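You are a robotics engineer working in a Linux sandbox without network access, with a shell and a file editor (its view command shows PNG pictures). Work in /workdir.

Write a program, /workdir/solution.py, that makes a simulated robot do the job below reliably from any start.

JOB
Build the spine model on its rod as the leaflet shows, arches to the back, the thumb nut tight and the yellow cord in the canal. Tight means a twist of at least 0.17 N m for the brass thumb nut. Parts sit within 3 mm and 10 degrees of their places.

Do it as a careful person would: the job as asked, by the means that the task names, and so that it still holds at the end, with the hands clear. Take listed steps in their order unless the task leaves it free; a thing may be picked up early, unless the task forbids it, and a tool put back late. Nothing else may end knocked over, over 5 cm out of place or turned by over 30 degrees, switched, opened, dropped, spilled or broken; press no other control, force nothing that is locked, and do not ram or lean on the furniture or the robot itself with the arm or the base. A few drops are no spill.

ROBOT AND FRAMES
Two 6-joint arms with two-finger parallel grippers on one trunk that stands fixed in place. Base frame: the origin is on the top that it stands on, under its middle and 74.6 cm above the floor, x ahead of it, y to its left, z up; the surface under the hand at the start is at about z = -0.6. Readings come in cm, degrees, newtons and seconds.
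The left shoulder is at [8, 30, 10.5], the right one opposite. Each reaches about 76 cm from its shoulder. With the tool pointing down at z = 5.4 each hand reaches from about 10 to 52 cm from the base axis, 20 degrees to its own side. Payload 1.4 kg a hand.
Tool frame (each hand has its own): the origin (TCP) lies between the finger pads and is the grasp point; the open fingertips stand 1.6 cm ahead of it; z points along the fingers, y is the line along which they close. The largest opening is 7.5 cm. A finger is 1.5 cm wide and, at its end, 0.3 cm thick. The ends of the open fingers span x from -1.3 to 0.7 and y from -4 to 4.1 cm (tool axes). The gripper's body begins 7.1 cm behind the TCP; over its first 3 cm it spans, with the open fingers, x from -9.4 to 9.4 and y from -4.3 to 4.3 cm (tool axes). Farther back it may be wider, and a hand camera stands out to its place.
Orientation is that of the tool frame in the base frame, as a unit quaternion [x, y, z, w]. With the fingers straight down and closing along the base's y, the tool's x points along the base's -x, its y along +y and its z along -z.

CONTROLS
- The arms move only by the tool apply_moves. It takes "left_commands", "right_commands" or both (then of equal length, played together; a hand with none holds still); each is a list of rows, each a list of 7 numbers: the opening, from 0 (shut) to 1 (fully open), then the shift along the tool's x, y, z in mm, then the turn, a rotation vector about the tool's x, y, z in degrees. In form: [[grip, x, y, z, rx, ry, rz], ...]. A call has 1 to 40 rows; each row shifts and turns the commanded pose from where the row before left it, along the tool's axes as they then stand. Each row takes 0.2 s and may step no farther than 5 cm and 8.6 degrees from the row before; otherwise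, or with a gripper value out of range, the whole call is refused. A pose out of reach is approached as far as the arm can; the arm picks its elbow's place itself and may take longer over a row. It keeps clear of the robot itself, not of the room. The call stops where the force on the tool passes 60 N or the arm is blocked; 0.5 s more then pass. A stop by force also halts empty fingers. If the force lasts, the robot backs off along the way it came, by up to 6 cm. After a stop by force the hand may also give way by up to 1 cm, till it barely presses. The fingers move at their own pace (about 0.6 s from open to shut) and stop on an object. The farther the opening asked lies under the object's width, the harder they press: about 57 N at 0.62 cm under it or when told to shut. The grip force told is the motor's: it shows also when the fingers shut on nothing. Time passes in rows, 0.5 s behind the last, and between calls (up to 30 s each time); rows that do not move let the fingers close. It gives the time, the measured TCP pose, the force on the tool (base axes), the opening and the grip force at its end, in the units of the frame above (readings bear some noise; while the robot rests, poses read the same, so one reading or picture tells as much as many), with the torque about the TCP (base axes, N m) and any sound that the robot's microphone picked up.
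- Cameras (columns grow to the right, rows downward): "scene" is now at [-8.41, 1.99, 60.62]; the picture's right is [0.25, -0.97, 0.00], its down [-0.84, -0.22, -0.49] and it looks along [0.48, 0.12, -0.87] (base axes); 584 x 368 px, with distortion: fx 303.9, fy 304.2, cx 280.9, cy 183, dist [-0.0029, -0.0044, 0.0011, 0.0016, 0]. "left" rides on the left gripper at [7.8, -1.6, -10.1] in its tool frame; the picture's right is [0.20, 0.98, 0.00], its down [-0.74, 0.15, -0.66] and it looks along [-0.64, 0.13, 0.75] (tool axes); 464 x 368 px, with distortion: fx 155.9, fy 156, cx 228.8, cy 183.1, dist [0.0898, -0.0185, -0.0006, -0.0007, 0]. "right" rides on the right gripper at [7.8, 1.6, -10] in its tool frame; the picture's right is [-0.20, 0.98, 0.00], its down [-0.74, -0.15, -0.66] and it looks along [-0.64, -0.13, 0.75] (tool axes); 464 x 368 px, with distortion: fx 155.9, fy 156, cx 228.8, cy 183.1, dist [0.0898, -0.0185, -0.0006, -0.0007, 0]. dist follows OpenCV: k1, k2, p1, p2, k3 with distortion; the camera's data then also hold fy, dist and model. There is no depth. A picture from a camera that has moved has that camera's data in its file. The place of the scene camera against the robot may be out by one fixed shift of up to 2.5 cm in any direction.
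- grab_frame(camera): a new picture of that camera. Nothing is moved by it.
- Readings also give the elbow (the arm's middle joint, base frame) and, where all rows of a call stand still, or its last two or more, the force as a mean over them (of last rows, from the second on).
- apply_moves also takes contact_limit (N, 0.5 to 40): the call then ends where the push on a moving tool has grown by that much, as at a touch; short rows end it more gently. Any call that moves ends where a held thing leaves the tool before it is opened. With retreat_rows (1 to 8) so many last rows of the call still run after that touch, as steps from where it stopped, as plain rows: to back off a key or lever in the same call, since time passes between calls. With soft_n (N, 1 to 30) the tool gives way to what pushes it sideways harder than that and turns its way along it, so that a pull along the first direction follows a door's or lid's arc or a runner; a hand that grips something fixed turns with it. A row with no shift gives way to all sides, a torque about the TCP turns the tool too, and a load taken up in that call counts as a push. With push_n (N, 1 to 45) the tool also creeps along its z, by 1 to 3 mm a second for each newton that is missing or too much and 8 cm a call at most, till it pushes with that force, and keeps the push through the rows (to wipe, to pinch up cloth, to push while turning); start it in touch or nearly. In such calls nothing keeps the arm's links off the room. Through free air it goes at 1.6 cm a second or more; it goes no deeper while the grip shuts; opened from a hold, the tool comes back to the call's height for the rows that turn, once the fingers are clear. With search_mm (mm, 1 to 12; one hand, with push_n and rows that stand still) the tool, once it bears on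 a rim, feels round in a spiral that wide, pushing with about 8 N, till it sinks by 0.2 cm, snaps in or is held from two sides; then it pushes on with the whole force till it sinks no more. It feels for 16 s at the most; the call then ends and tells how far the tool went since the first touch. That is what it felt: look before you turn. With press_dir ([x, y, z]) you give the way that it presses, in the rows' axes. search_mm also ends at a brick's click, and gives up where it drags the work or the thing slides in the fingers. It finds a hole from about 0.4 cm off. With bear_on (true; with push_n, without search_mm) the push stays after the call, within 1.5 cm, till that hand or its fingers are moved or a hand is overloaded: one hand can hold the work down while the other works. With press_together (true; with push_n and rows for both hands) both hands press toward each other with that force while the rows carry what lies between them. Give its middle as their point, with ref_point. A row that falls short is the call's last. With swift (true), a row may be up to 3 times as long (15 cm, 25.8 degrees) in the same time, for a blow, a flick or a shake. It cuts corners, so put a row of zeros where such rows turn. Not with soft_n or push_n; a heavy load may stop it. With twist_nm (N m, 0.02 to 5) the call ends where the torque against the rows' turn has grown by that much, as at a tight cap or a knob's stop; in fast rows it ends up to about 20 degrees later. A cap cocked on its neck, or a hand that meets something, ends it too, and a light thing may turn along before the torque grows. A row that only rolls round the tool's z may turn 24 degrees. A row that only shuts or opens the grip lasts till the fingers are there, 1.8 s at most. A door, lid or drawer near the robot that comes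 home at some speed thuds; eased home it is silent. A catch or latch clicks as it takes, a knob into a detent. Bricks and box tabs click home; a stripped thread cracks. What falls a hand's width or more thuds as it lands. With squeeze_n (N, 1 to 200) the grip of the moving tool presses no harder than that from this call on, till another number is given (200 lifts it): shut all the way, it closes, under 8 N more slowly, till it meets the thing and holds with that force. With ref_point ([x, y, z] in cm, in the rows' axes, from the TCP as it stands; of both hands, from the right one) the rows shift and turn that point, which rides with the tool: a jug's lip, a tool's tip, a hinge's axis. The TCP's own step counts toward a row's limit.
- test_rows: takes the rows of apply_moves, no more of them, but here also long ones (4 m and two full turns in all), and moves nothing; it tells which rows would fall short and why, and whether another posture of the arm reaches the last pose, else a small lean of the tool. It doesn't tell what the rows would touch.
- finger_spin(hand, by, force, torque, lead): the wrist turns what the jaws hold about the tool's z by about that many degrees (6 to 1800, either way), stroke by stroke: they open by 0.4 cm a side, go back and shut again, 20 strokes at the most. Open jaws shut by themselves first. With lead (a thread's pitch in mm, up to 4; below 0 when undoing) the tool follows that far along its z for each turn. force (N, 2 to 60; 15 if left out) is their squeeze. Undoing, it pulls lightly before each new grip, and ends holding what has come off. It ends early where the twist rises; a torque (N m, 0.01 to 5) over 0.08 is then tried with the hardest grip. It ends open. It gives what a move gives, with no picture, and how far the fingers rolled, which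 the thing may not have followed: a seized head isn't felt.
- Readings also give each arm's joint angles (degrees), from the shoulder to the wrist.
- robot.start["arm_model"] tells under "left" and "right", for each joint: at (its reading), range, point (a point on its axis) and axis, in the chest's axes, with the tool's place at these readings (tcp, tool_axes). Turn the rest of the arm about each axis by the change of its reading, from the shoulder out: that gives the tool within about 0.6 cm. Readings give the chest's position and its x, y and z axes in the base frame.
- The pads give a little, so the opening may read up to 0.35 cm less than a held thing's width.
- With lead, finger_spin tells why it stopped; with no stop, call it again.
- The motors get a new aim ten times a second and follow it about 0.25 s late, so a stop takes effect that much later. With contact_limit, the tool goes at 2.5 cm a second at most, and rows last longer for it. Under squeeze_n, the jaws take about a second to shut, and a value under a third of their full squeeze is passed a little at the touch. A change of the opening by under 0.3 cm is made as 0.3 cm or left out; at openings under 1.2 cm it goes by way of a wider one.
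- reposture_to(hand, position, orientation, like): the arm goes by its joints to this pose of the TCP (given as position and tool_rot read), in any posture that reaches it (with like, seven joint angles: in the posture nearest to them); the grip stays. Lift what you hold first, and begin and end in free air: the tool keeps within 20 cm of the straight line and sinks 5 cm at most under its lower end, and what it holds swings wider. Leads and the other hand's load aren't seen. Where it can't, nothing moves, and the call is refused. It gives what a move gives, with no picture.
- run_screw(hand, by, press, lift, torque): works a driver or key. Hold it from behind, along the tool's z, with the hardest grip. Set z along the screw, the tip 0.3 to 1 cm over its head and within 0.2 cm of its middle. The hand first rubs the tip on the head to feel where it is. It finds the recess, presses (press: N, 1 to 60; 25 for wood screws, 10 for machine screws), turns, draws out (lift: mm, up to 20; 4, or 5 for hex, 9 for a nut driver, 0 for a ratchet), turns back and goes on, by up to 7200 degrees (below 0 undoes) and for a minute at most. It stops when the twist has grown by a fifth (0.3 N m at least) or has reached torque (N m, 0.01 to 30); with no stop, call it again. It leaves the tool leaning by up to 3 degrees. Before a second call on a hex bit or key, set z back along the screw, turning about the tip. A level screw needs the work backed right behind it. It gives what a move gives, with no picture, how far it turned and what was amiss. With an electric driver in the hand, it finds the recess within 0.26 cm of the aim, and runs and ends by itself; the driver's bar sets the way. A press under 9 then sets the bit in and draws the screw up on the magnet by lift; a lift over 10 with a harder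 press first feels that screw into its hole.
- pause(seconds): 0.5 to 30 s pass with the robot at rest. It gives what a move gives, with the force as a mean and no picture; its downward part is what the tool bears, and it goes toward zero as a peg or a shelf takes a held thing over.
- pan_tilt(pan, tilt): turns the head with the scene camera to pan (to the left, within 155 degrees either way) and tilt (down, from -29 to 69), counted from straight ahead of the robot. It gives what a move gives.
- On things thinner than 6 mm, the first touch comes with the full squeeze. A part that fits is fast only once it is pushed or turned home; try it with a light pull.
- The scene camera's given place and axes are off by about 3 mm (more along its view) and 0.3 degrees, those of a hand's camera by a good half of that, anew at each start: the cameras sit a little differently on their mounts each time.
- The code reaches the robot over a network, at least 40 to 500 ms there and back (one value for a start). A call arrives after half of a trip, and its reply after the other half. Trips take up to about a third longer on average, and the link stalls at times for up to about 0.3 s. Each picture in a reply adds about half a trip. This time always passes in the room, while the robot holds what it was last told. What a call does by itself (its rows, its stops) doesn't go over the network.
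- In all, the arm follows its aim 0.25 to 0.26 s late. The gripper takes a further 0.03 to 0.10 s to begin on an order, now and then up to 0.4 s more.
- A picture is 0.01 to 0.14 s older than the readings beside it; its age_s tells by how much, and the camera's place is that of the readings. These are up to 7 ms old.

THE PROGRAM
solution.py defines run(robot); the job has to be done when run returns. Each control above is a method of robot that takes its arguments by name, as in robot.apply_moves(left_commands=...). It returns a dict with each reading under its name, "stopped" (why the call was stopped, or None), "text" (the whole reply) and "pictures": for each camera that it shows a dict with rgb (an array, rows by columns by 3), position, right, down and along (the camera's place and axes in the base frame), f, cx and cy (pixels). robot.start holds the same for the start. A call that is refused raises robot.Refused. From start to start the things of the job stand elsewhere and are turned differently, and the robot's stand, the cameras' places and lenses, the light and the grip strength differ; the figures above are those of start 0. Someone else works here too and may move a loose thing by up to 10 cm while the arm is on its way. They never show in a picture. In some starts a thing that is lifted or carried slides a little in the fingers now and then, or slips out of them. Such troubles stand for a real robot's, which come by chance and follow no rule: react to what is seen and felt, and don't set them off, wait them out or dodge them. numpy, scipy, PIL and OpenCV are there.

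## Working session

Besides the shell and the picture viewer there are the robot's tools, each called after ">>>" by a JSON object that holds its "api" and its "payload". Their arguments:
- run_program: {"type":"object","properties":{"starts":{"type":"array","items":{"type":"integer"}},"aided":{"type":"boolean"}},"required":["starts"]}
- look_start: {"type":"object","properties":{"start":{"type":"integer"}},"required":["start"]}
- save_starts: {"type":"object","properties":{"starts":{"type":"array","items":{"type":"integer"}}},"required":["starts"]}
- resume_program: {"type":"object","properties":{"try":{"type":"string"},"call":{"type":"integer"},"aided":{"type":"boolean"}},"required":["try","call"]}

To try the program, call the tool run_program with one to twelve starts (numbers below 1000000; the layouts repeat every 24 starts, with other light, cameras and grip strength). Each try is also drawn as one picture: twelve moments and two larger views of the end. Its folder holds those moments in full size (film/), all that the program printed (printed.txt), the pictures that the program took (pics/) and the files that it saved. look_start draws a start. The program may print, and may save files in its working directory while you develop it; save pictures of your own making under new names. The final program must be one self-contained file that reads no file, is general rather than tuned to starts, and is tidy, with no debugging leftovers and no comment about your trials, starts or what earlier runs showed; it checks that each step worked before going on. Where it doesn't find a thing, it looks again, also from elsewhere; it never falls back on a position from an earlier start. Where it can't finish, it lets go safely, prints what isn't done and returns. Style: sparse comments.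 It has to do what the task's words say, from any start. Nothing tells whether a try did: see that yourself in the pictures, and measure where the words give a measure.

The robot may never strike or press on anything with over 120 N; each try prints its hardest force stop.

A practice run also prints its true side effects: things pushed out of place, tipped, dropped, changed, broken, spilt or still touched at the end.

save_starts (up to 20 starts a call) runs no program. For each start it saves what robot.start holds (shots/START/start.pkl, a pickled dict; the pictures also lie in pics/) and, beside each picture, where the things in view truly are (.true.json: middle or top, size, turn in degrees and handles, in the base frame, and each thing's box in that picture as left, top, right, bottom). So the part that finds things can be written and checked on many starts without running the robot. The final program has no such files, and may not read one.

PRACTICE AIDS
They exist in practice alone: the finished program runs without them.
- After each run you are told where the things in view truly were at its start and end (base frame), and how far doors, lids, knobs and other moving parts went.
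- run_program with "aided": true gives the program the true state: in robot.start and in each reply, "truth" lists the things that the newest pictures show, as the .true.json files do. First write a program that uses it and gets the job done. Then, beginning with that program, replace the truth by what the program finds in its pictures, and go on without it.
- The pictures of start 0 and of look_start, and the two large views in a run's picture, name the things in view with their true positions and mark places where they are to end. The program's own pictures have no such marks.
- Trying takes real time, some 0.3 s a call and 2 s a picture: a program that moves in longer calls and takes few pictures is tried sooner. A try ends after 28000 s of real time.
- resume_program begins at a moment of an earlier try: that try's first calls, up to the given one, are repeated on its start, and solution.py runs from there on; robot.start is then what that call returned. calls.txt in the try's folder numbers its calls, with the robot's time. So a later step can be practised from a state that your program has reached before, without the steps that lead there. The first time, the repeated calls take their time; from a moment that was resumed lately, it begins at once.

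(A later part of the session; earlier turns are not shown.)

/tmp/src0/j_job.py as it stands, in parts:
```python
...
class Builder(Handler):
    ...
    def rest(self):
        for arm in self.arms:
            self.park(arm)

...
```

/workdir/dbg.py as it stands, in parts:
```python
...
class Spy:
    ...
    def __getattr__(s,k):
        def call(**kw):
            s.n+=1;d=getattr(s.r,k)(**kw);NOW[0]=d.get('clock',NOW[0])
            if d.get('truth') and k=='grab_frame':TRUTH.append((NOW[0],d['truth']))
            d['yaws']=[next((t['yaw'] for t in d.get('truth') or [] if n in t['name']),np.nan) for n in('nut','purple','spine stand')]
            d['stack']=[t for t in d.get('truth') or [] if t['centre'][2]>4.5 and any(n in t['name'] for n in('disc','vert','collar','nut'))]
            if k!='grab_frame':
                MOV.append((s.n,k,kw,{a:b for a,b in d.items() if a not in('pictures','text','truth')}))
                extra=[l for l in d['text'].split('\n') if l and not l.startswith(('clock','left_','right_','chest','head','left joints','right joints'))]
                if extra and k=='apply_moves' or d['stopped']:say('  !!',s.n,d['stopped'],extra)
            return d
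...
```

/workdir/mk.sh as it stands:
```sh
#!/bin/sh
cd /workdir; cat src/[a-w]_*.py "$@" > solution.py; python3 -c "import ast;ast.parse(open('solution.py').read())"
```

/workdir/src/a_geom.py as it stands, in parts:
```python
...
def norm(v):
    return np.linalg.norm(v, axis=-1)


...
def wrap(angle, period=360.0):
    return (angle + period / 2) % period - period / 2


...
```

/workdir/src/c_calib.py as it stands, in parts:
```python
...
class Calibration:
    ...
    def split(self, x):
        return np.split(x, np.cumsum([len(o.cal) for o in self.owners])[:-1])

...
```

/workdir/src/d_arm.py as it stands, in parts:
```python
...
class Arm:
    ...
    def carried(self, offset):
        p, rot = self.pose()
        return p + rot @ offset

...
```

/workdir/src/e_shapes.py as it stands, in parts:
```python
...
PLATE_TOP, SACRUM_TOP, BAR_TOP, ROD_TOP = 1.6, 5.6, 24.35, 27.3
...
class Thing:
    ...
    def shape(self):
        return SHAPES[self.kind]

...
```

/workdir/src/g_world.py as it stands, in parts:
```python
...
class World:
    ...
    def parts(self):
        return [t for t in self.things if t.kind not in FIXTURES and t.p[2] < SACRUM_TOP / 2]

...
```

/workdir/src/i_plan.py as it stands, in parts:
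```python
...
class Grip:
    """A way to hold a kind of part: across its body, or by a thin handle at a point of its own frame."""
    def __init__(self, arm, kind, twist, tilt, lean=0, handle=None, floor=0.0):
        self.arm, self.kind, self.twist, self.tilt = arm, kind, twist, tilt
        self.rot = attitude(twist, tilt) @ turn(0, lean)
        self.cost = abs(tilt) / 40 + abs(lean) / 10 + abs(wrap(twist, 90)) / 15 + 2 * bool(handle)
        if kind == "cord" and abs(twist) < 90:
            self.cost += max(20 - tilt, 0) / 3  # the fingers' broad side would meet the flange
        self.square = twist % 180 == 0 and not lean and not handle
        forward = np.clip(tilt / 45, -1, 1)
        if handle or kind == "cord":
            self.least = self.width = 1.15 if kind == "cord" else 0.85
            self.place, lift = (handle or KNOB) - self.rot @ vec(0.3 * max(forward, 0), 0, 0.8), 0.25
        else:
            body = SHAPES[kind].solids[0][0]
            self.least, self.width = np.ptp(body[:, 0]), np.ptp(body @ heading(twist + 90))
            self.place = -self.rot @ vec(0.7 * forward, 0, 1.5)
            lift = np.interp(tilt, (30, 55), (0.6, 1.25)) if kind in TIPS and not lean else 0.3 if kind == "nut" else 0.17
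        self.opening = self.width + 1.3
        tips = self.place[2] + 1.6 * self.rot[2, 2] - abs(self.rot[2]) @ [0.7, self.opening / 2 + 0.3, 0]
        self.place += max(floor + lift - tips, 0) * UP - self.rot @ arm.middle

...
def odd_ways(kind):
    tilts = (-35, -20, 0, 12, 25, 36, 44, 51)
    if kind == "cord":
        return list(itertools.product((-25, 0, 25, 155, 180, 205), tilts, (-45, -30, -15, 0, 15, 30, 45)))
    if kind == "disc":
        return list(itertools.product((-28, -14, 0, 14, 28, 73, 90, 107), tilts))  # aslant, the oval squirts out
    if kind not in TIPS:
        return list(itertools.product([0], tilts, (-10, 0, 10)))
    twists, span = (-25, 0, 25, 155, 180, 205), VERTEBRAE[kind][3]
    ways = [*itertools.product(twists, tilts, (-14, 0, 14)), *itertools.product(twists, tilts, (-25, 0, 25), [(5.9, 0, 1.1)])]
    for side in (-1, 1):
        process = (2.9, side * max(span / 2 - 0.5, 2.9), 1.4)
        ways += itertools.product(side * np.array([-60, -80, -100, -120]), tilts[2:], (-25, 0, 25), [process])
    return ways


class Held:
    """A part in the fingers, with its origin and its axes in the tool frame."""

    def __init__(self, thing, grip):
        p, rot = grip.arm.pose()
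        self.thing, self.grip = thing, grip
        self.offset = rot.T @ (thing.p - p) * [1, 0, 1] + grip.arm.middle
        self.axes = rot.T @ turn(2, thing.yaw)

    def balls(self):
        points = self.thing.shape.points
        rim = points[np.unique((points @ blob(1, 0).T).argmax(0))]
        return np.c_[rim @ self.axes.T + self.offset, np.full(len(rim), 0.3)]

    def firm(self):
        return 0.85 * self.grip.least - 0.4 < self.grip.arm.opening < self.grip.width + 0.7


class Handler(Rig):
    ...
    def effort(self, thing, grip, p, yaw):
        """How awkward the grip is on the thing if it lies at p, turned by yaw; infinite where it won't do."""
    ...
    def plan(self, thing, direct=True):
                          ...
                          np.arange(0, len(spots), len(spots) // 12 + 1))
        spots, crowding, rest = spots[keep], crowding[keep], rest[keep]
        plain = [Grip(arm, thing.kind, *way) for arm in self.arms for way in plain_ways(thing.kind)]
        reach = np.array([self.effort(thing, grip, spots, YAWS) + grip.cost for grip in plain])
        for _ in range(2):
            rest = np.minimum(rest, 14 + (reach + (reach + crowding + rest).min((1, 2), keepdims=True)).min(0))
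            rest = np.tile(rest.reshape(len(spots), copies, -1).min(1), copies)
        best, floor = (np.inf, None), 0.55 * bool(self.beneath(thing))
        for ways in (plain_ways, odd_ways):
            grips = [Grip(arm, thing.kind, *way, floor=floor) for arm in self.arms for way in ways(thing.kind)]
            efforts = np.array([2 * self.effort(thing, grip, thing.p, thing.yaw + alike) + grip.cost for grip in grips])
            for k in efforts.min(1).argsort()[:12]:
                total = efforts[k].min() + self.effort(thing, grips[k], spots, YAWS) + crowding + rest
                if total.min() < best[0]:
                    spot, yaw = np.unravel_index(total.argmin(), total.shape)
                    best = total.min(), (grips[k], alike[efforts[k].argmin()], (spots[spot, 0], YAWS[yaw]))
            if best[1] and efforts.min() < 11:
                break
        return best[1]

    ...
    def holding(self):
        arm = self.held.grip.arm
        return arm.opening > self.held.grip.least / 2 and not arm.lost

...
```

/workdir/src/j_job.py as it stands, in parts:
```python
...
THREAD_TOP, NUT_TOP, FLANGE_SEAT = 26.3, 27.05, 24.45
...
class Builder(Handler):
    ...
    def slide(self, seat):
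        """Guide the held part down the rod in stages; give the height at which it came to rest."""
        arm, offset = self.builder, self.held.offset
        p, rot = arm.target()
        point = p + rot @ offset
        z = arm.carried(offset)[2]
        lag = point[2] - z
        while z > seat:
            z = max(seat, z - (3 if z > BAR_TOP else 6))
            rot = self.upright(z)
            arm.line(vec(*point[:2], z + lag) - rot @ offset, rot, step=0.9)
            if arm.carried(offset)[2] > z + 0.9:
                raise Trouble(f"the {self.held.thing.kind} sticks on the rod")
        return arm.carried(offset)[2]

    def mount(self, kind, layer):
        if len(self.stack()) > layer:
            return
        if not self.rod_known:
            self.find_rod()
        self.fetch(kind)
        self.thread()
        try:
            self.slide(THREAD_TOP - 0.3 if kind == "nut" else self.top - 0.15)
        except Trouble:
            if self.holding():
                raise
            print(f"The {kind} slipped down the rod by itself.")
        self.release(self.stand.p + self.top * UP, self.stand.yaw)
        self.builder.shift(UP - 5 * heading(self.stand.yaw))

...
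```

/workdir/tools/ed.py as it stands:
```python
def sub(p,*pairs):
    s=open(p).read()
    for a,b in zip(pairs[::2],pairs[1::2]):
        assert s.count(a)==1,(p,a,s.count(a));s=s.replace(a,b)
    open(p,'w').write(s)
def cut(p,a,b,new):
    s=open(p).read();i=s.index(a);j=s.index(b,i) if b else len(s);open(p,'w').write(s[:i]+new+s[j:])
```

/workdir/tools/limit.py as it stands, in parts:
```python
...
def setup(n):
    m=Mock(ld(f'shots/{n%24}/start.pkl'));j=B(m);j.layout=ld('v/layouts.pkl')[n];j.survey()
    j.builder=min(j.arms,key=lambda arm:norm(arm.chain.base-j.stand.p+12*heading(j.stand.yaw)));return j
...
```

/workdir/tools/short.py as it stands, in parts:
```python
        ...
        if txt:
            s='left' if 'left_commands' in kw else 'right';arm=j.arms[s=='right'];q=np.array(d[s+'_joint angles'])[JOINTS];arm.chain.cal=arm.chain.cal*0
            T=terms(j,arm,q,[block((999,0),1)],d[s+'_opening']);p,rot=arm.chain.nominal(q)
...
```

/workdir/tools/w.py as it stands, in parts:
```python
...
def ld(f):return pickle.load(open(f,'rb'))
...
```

```bash
cd /workdir && python3 - <<'E'
import sys;sys.path.insert(0,'tools')
from ed import *
sub('src/i_plan.py','tilts = (-35, -20, 0, 12, 25, 36, 44, 51)','tilts = (-38, -30, -20, 0, 12, 25, 36, 44, 51)',
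'''(-28, -14, 0, 14, 28, 73, 90, 107), tilts))  # aslant, the oval squirts out''','''(0, 14, 28, 45, 60, 73, 90, 107, 120, 135, 152, 166), tilts))''',
'tilts[2:]','tilts[3:]',
'''        self.square =''','''        if kind == "disc" and 30 < abs(wrap(twist, 180)) < 70:
            self.cost += 24 + tilt / 5  # gripped aslant, the oval tends to squirt out
        self.square =''')
sub('src/j_job.py','''        try:
            self.slide(THREAD_TOP - 0.3 if kind == "nut" else self.top - 0.15)
        except Trouble:
            if self.holding():
                raise
            print(f"The {kind} slipped down the rod by itself.")
''','''        for _ in range(4):
            try:
                if self.holding():
                    self.slide(THREAD_TOP - 0.3 if kind == "nut" else self.top - 0.15)
                break
            except Trouble as trouble:
                # once on the flat bar, a part would jam if it were pulled back up
                if self.holding() and self.builder.carried(self.held.offset)[2] > BAR_TOP - 1:
                    raise
                print(f"Trouble: {trouble}")
''','''        """Guide the held part down the rod in stages; give the height at which it came to rest."""''','''        """Guide the held part down the rod to its seat, in stages."""''',
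''' sticks on the rod")
        return arm.carried(offset)[2]
''',''' sticks on the rod")
''')
E
cat > tools/marg.py <<'E'
import sys;sys.path.insert(0,'tools')
from limit import *
rng=np.random.default_rng(0);C=[]
for d in glob.glob('runs/05[48]_*')+glob.glob('runs/04[01]_*'):
    S=ld(sorted(glob.glob(d+'/S*.pkl'),key=lambda f:int(os.path.basename(f)[1:-4]))[0]);L=ld('v/layouts.pkl')[int(d.split('start')[1])%24][2]
    sh=np.median([min((t['p']-u[1] for u in L if u[0]=='disc'),key=norm) for t in S['things'] if t['kind']=='disc'],0);C.append((S['cals'],sh))
for n in map(int,sys.argv[1:]):
    j=setup(n);P=j.world.parts();F=[t for t in j.world.things if t not in P]
    for t in P:
        j.world.things=F+[t];p0=t.p.copy();E=[];c=360//(t.shape.period or 15);al=np.arange(c)*360/c
        for k in rng.permutation(len(C))[:12]:
            for a,cal in zip(j.arms,C[k][0]):a.chain.cal=cal
            for u in j.world.things:u.p=u.p+C[k][1]
            for ways in(plain_ways,odd_ways):
                e=min(((2*j.effort(t,g,t.p,t.yaw+al)+g.cost).min(),g.arm.side[0],g.twist,g.tilt) for g in[Grip(a,t.kind,*y) for a in j.arms for y in ways(t.kind)])
                if e[0]<11:break
            for u in j.world.things:u.p=u.p-C[k][1]
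            E.append(e)
            if e[0]<7:break
        if max(E)[0]>14:print(n,t.kind,p0[:2].round(),*['%.0f'%e[0] for e in sorted(E)],sorted(E)[len(E)//2][1:],flush=True)
E
export OMP_NUM_THREADS=1 OPENBLAS_NUM_THREADS=1; python3 tools/marg.py $(seq 0 11) > /tmp/a1 2>&1 & python3 tools/marg.py $(seq 12 23) > /tmp/a2 2>&1; wait; cat /tmp/a1 /tmp/a2 | cut -c1-200; grep -B9 -A1 "cord sticks" runs/058_start225/printed.txt | cut -c1-140; grep "out of reach" runs/058_start225/printed.txt | cut -c1-250
```

```text
3 disc [60. 13.] 14 15 15 15 15 15 15 19 22 23 23 23 ('l', 0, 51)
4 blue [57. 69.] 19 19 19 19 19 19 20 20 20 21 21 23 ('l', np.int64(-60), 44)
6 disc [58. 16.] 12 14 16 18 20 20 20 20 21 21 21 21 ('l', 14, 36)
7 disc [ 70. -48.] 22 24 25 26 27 28 29 29 29 30 30 31 ('r', 0, 51)
7 collar [ 61. -58.] 13 14 14 15 15 15 17 18 18 18 19 20 ('r', 0, 36)
10 disc [15. 28.] 7 8 8 9 13 14 15 16 19 29 30 inf ('l', 28, -38)
12 cord [53. 15.] 15 15 17 17 18 19 19 19 19 19 19 19 ('l', 155, 36)
13 disc [58.  3.] 12 12 12 12 13 13 13 13 13 13 14 14 ('r', 107, 44)
14 nut [ 70. -51.] 24 25 26 26 26 27 27 28 28 28 28 30 ('r', 0, 51)
16 disc [50. 15.] 8 8 8 8 8 9 10 10 12 12 15 15 ('l', 166, 25)
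1774   probe 0.54 [ 2.48  0.   27.2 ] [ 2.47  0.04 26.66]
FAULT 1777 lay_cord/insert_cord/gauge/probe/hover/follow
Trouble: injected
1789  put [24.  -3.5] 135.0
1794 == lay_cord call 970
1808 rod [35.5  10.31  0.  ] [0. 0. 0.]
1813  look 158 cord True [23.96 -3.5 ] [-0.1  -0.07] 135.09 0.85 (array([22.2, -1.7, -0.1]), 47.0, 82)
1822  pick cord left 180 -8 open 1.12 off [0.08 0.   0.08]
1826   hover 1 at [ 2.55  0.07 32.41] err [ 0.03 -0.08  0.04] bias [ 0.03 -0.06  0.03]
Trouble: the cord sticks in the canal
1840  put [24.  -3.5] 135.0
332   !! 144 None ["left hand out of reach, approached as far as the arm can: row 1 (row 1: the arm would meet the robot's body; short by 0.6 cm and 0.0 degrees)"]
```

```bash
cd /workdir && python3 - <<'E'
import sys;sys.path.insert(0,'tools')
from ed import *
sub('src/i_plan.py','''class Held:''','''def fine_ways(kind):
    return [(twist + a, tilt + b, *more) for twist, tilt, *more in odd_ways(kind) for a in (-4, 4) for b in (-3, 0)]


class Held:''','for ways in (plain_ways, odd_ways):','for ways, enough in ((plain_ways, 11), (odd_ways, 20), (fine_ways, 0)):','efforts.min() < 11:','efforts.min() < enough:','30 < abs(wrap(twist, 180)) < 70','33 < abs(wrap(twist, 180)) < 68')
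sub('tools/marg.py','for ways in(plain_ways,odd_ways):\n                e=min(','e=(np.inf,)\n            for ways,en in((plain_ways,11),(odd_ways,20),(fine_ways,0)):\n                e=min(e,min(',"in ways(t.kind)])","in ways(t.kind)]))",'e[0]<11','e[0]<en','[:12]','[:24]')
from w import *
D=ld('runs/058_start214/D.pkl');last=None
for tm,L in D['truth']:
    t=[t for t in L if 'red' in t['name'] or 'spine stand' in t['name']]
    if tm>900 and t and 'red' in t[0]['name'] and (t[0]['centre'],t[0]['yaw'])!=last:last=(t[0]['centre'],t[0]['yaw']);print(round(tm),last,end=' ')
print();last=None
for n,k,kw,d in D['mov']:
    t=[t for t in d['stack'] if 'green' in t['name']]
    if d['clock']>900 and t and (last is None or norm(np.subtract(t[0]['centre'],last[0]))>.25 or abs(t[0]['yaw']-last[1])>2):last=(t[0]['centre'],t[0]['yaw']);print(n,round(d['clock']),last,len(kw.get('left_commands',[])),[a for a in kw if 'comm' not in a],end='; ')
E
export OMP_NUM_THREADS=1 OPENBLAS_NUM_THREADS=1; python3 tools/marg.py 10 > /tmp/a1 2>&1 & python3 tools/marg.py 22 > /tmp/a2 2>&1; wait; cat /tmp/a1 /tmp/a2 | cut -c1-200
```

```text
1078 ([38.8, 9.0, 7.4], -105.0) 1622 ([37.7, 9.2, 7.4], -113.0) 
514 902 ([38.9, 9.1, 17.2], -104.0) 5 []; 881 1436 ([38.6, 9.0, 17.2], -105.0) 1 ['squeeze_n']; 924 1524 ([38.3, 8.8, 17.2], -106.0) 1 []; 948 1576 ([37.9, 9.1, 17.3], -112.0) 14 ['twist_nm']; 10 disc [15. 28.] 7 7 8 8 8 9 9 13 14 15 15 15 15 15 15 15 15 15 16 16 18 18 19 inf ('l', 32, -41)
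22 disc [ 14. -24.] 7 18 33 ('l', 69, 51)
```

```bash
cd /workdir && ./mk.sh && wc -l solution.py && cat mock.sh
```

```text
1888 solution.py
export OMP_NUM_THREADS=1 OPENBLAS_NUM_THREADS=1
python3 tools/mock.py 0 1 2 3 4 5 6 7 8 9 10 11 > /tmp/m1.txt 2>&1 &  python3 tools/mock.py 12 13 14 15 16 17 18 19 20 21 22 23 > /tmp/m2.txt 2>&1; wait
cat /tmp/m1.txt /tmp/m2.txt | python3 -c "
import sys,re
for l in sys.stdin:
    w=l.split();print(w[0]+w[1],*re.findall(r'<<.*?>>|\w+-?\d+\*\d+|rod[0-4]',l),end='; ') if w[0].isdigit() else print(l,end='')"
```

```bash
cd /workdir && cat src/j_job.py
```

```text
ORDER = [kind for colour in TIPS for kind in ("disc", colour)] + ["collar", "nut"]
THREAD_TOP, NUT_TOP, FLANGE_SEAT = 26.3, 27.05, 24.45
# how far behind the rod the cord belongs, and where its flange just clears the nut
CORD_PLACE, FLANGE_CLEAR = 2.8, 2.38
# twists as felt through the joints: surely tight enough, and at the nut's firm stop
TIGHT, SNUG = 0.26, 0.38


class Builder(Handler):
    """Builds the spine."""

    troubled = False

    @property
    def top(self):
        return SACRUM_TOP + sum(t.shape.height for t in self.stack()[1:])

    def prepare(self):
        views = self.survey()
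        self.builder = min(self.arms, key=lambda arm: norm(arm.chain.base - self.stand.p + 12 * heading(self.stand.yaw)))
        views += self.dance(self.other(self.builder), 7) + self.dance(self.builder, 8)
        self.calibrate(views, (4.5, 3))
        self.find_rod(calibrate=True)

    def find_rod(self, calibrate=False, noise=0.0):
        arm, stand = self.builder, self.stand
        side = bearing(stand.p - arm.chain.base) - 35 * arm.chain.mirror
        yaw, tilt, back, z = np.array([(stand.yaw, 25, 10, 15), (stand.yaw, 52, 7, 19), (stand.yaw, 52, 7, 29),
                                       (side, 45, 8, 28), (side, 30, 10, 17)]).T
        q = arm.chain.joints(stand.p - heading(yaw) * back[:, None] + np.outer(z, UP), attitude(yaw, tilt))
        views = self.tour(arm, q[self.gaps(arm, q, self.world.obstacles()) > 1.5])
        if calibrate:
            self.calibrate(views, (1.5,))
            self.world.revise(self.calibration.views)
        elif self.stand_moved:
            fits = [fit for _, fit in self.world.sightings(views, stand, 3)[0]] or [stand]
            self.shift_stack(np.median([t.p for t in fits], 0), np.median([t.yaw for t in fits]))
        if self.top < 20:
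            piece = max(self.top + 1, 14), BAR_TOP - 0.8
        elif self.top < THREAD_TOP:
            piece = max(self.top, BAR_TOP) + 0.2, ROD_TOP - 0.2, 0.25
        else:
            piece = *self.world.all("collar")[0].p[2] + np.array([0.15, 0.8]), SHAPES["collar"].radius
        if len(views) > 1:
            place = rod_place(views, stand.p, stand.yaw, *piece)
            self.shift_stack(place - np.clip(place - stand.p, -noise, noise), stand.yaw)
        self.rod_known, self.stand_moved = True, False

    def upright(self, z):
        """The tool's axes with the held part at height z; low down, the gripper leans clear of the rod."""
        return attitude(self.stand.yaw, np.interp(z, (15, 21), (55, self.held.grip.tilt)))

    def probe(self, point, rot, offset, tolerance, depth):
        """Let a point of the tool down onto this place; give how far it sinks in."""
        arm = self.builder
        arm.hover(point + 0.4 * UP, rot, offset, tolerance)
        arm.shift((point[2] - depth - arm.carried(offset)[2]) * UP, step=0.3)
        return point[2] - arm.carried(offset)[2]

    def thread(self):
        """Feel for the pin with the held part's hole, always at the likeliest place that is left."""
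        arm, held = self.builder, self.held
        catch, count = (0.1, 26) if held.thing.kind in ("collar", "nut") else (0.2, 12)
        rot = self.upright(ROD_TOP)
        self.travel(arm, arm.chain.joints(self.stand.p + (ROD_TOP + 2.5) * UP - rot @ held.offset, rot))
        self.rod_known = False
        self.refresh()
        steps = np.arange(-48, 49) * catch / 6
        spots = vec(steps, steps[:, None], 0)
        chance = (1 + (steps[:, None] / (0.2 + catch)) ** 2) ** -3 / (1 + (steps / (0.1 + catch)) ** 2)
        spots = spots @ turn(2, -self.stand.yaw) + self.stand.p - 0.05 * heading(bearing(self.stand.p - arm.chain.base))
        for _ in range(count):
            spot = spots.reshape(-1, 3)[ndimage.gaussian_filter(chance, 3).argmax()]
            depth = self.probe(spot + ROD_TOP * UP, rot, held.offset, 0.06 + catch / 4, 0.9)
            if depth < -0.5 or not self.holding():
                raise Trouble(f"the {held.thing.kind} has slid in the fingers")
            if 0.3 < depth < 0.7:
                arm.shift(-0.6 * UP, step=0.3)
            if arm.carried(held.offset)[2] < ROD_TOP - 0.7:
                self.rod_known = True
                return
            felt = np.linspace(spot, arm.carried(held.offset), 4)[:, None, None]
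            chance *= 1 - 0.92 * np.exp(-(norm((spots - felt)[..., :2]).min(0) / catch) ** 4)
            arm.shift(1.5 * UP)
        raise Trouble(f"the {held.thing.kind} does not find the rod")

    def slide(self, seat):
        """Guide the held part down the rod to its seat, in stages."""
        arm, offset = self.builder, self.held.offset
        p, rot = arm.target()
        point = p + rot @ offset
        z = arm.carried(offset)[2]
        lag = point[2] - z
        while z > seat:
            z = max(seat, z - (3 if z > BAR_TOP else 6))
            rot = self.upright(z)
            arm.line(vec(*point[:2], z + lag) - rot @ offset, rot, step=0.9)
            if arm.carried(offset)[2] > z + 0.9:
                raise Trouble(f"the {self.held.thing.kind} sticks on the rod")

    def mount(self, kind, layer):
        if len(self.stack()) > layer:
            return
        if not self.rod_known:
            self.find_rod()
        self.fetch(kind)
        self.thread()
        for _ in range(4):
            try:
                if self.holding():
                    self.slide(THREAD_TOP - 0.3 if kind == "nut" else self.top - 0.15)
                break
            except Trouble as trouble:
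                # once on the flat bar, a part would jam if it were pulled back up
                if self.holding() and self.builder.carried(self.held.offset)[2] > BAR_TOP - 1:
                    raise
                print(f"Trouble: {trouble}")
        self.release(self.stand.p + self.top * UP, self.stand.yaw)
        self.builder.shift(UP - 5 * heading(self.stand.yaw))

    def wind(self, grip, yaw, **options):
        """Turn the hand about the rod to this heading."""
        now = bearing(self.builder.target()[1][:, 2])
        yaws = np.linspace(now, yaw, int(abs(now - yaw) / 7.7) + 2)[1:]
        self.builder.follow(grip.joints(self.world.all("nut")[0].p, yaws), **options)

    def grasp_nut(self, grip):
        self.builder.jaws(0, squeeze_n=200)
        if abs(self.builder.opening - grip.width) > 0.6:
            raise Trouble("the fingers missed the nut")

    def twist(self):
        """The torque about the rod that the hand bears at rest."""
        arm = self.builder
        arm.read(self.robot.pause(seconds=0.5))
        lever = (arm.pose()[0] - self.stand.p) / 100
        return (arm.reply[arm.side + "_wrist_torque"] + np.cross(lever, arm.reply[arm.side + "_ft_force"]))[2]

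    def stroke(self, grip, first, last, limit):
        """Spin the nut on through one long stroke; tell whether it resisted."""
        arm, resisted = self.builder, False
        self.wind(grip, first)
        self.grasp_nut(grip)
        try:
            self.wind(grip, last, twist_nm=limit)
        except Trouble as trouble:
            resisted = "torque" in str(trouble)
            if not resisted:
                raise
        arm.jaws(grip.opening)
        arm.sync()
        return resisted

    def snug(self, grip, yaw):
        """Turn the nut in small steps, pressing the stand down by it; give the twists beyond the joints' friction."""
        arm, nut = self.builder, self.world.all("nut")[0]
        self.wind(grip, yaw + 31)
        self.wind(grip, yaw + 24)
        friction, felt = self.twist(), [0]
        self.grasp_nut(grip)
        for step in range(24, -28, -3):
            arm.bear(grip.joints(nut.p, yaw + step), nut.p, -10 * UP, -np.clip(felt[-1], 0, TIGHT) * UP)
            felt.append(self.twist() - friction)
            if felt[-1] > SNUG or sum(np.greater(felt, TIGHT)) > 7:
                break
        arm.send([arm.q])
        arm.jaws(grip.opening)
        arm.sync()
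        return felt

    def tighten(self):
        """Spin the nut down clockwise until it resists, then draw it tight."""
        arm, nut = self.builder, self.world.all("nut")[0]
        grip = Grip(arm, "nut", 0, 55, floor=0.15)
        grip.place[0] += 0.4  # the pads cover the whole of two flats
        yaw = bearing(nut.p - arm.chain.base)
        yaws = yaw + 7.6 * np.arange(7, -8, -1)
        path = grip.joints(nut.p, yaws)
        yaws = yaws[(arm.chain.room(path) > 4) & (self.gaps(arm, path, self.world.obstacles(*self.stack())) > 0.3)]
        arm.grip = grip.opening / Arm.SPAN
        self.travel(arm, grip.joints(nut.p + UP - 4 * heading(yaw), yaw))
        arm.line(*grip.pose(nut.p, yaw))
        twists = [0]
        for _ in range(45):
            if self.stroke(grip, yaws[0], yaws[-1], min(0.2 + 0.0015 * len(twists), 0.35)):
                twists += self.snug(grip, yaw)
            if twists[-1] > SNUG or sum(np.greater(twists, TIGHT)) > 7:
                break
        else:
            raise Trouble("the nut does not get tight")
        arm.line(*grip.pose(nut.p + UP - 4 * heading(yaw), yaw))

    def gauge(self, rot, flange):
        """Feel how far behind the rod the cord's flange slips past the nut."""
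        arm, back = self.builder, heading(self.stand.yaw)
        near, far, aim = 1.0, 4.2, FLANGE_CLEAR + 0.1
        for _ in range(8):
            passed = self.probe(self.stand.p + aim * back + (NUT_TOP + 0.15) * UP, rot, flange, 0.1, 0.6) > 0.35
            at = (arm.carried(flange) - self.stand.p) @ back
            near, far = (near, min(far, at)) if passed else (max(near, at), far)
            arm.shift(1.3 * UP)
            if far - near < 0.2:
                return (near + far) / 2
            aim += np.clip((near + far) / 2 - at, -0.25, 0.25)
        raise Trouble("the cord's flange does not find the nut's edge")

    def insert_cord(self):
        self.refresh()
        self.find_rod(noise=0.1)
        self.fetch("cord")
        arm, held, stand, back = self.builder, self.held, self.stand, heading(self.stand.yaw)
        seat = stand.p + CORD_PLACE * back + FLANGE_SEAT * UP
        flange, along = held.offset + held.axes @ (1.2 * UP), held.axes @ turn(1, CORD_SLOPE)[:, 0]
        rot = attitude(stand.yaw, np.degrees(np.arctan2(along[0], along[2])))

        def check(height):
            if arm.carried(flange)[2] > seat[2] + height + 0.6:
                raise Trouble("the cord sticks in the canal")

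        self.travel(arm, arm.chain.joints(seat + 10 * UP - rot @ flange, rot))
        arm.hover(seat + 8 * UP - 0.2 * back, rot, flange, 0.12)
        for height in (5.5, 3.8):
            arm.shift((seat[2] + height - arm.carried(flange)[2]) * UP, step=0.6)
            check(height)
        flange = flange + (FLANGE_CLEAR - self.gauge(rot, flange)) * back @ rot
        arm.hover(seat + 1.7 * UP, rot, flange, 0.07)
        check(1.7)
        self.release(seat, stand.yaw, 0.9)
        arm.shift(3 * UP, step=0.8)

    def lay_cord(self):
        if self.stack()[-1].kind != "cord":
            self.insert_cord()
        self.rest()
        cord, view = self.stack()[-1], self.scene()
        knob = cv2.getRectSubPix(view.rgb, (7, 3), view.project(cord.p + 1.8 * UP).tolist()) + 1.0
        if np.percentile(knob[..., 2] / knob[..., 1], 25) > 0.86:
            self.world.things.remove(cord)
            raise Trouble("the cord's yellow knob does not show above the canal")

    def withdraw(self, arm):
        """Move a hand clear of the rod and the table."""
        arm.sync()
        p, rot = arm.pose()
        at_rod = norm((p - self.stand.p)[:2]) < 4.5 and p[2] > SACRUM_TOP
        if at_rod and self.held:
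            lowest = (self.held.balls()[:, :3] @ rot[2]).min()
            arm.shift(max(ROD_TOP + 1.5 - lowest - p[2], 0) * UP, step=0.9)
        elif at_rod and self.top < THREAD_TOP:
            arm.shift(UP - 5 * unit(rot[:, 2] * [1, 1, 0]))
        elif at_rod or p[2] < 6:
            arm.rise(RISE + 1)

    def recover(self):
        """Get the hands clear after a step went wrong, and set down what they still hold."""
        if self.held and not self.holding():
            self.held = None
        for arm in self.arms:
            arm.bias = np.zeros(3)
            if self.builder and abs(arm.q - PARK).max() > 3:
                self.failed.append((arm, arm.q))
                if not self.held:
                    arm.jaws(arm.opening + 1.2)
                self.withdraw(arm)
        if self.held:
            self.put_aside()
        if self.builder:
            self.rest()

    def attempt(self, step, *arguments):
        for _ in range(8):
            try:
                if self.troubled:
                    self.recover()
                self.troubled = False
                step(*arguments)
                return True
            except Exception as trouble:
                self.troubled = True
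                print(f"Trouble: {trouble}")
        return False


def run(robot):
    job = Builder(robot)
    steps = [("finding the parts", job.prepare),
             *[(f"mounting the {kind}", job.mount, kind, layer) for layer, kind in enumerate(ORDER, 1)],
             ("tightening the nut", job.tighten), ("laying the cord", job.lay_cord)]
    while steps and job.attempt(*steps[0][1:]):
        del steps[0]
    undone = [step[0] for step in steps] + ([] if job.attempt(job.rest) else ["parking the hands"])
    print(f"Not done: {', '.join(undone)}." if undone else "The model is built.")
```

```bash
cd /workdir && time ./mock.sh
```

```text
0l <<the cord's yellow knob does not show above the canal>>; 1r <<the cord's yellow knob does not show above the canal>>; 2r coR-20*2 <<the cord's yellow knob does not show above the canal>>; 3l <<the cord's yellow knob does not show above the canal>>; 4l blL44*5 <<the cord's yellow knob does not show above the canal>>; 5l puL0*2 <<the cord's yellow knob does not show above the canal>>; 6l diL33*1 <<the cord's yellow knob does not show above the canal>>; 7r diR48*2 coR36*2 <<the cord's yellow knob does not show above the canal>>; 8l diR0*1 blL12*2 <<the cord's yellow knob does not show above the canal>>; 9l <<the cord's yellow knob does not show above the canal>>; 10l diL-38*3 <<the cord's yellow knob does not show above the canal>>; 11r <<the cord's yellow knob does not show above the canal>>; 12l rod4 diL-30*3 rod4 coR44*4 <<the cord's yellow knob does not show above the canal>>; 13l diR44*2 <<the cord's yellow knob does not show above the canal>>; 14r diR-20*1 nuR48*2 <<the cord's yellow knob does not show above the canal>>; 15r <<the cord's yellow knob does not show above the canal>>; 16l diL25*2 <<the cord's yellow knob does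 not show above the canal>>; 17l <<the cord's yellow knob does not show above the canal>>; 18r <<the cord's yellow knob does not show above the canal>>; 19l diR0*2 <<the cord's yellow knob does not show above the canal>>; 20r puL0*2 <<the cord's yellow knob does not show above the canal>>; 21l <<the cord's yellow knob does not show above the canal>>; 22l grL-20*2 diL51*2 <<the cord's yellow knob does not show above the canal>>; 23l diR44*2 <<the cord's yellow knob does not show above the canal>>; 
real	4m0.832s
user	7m31.419s
sys	0m15.337s
```

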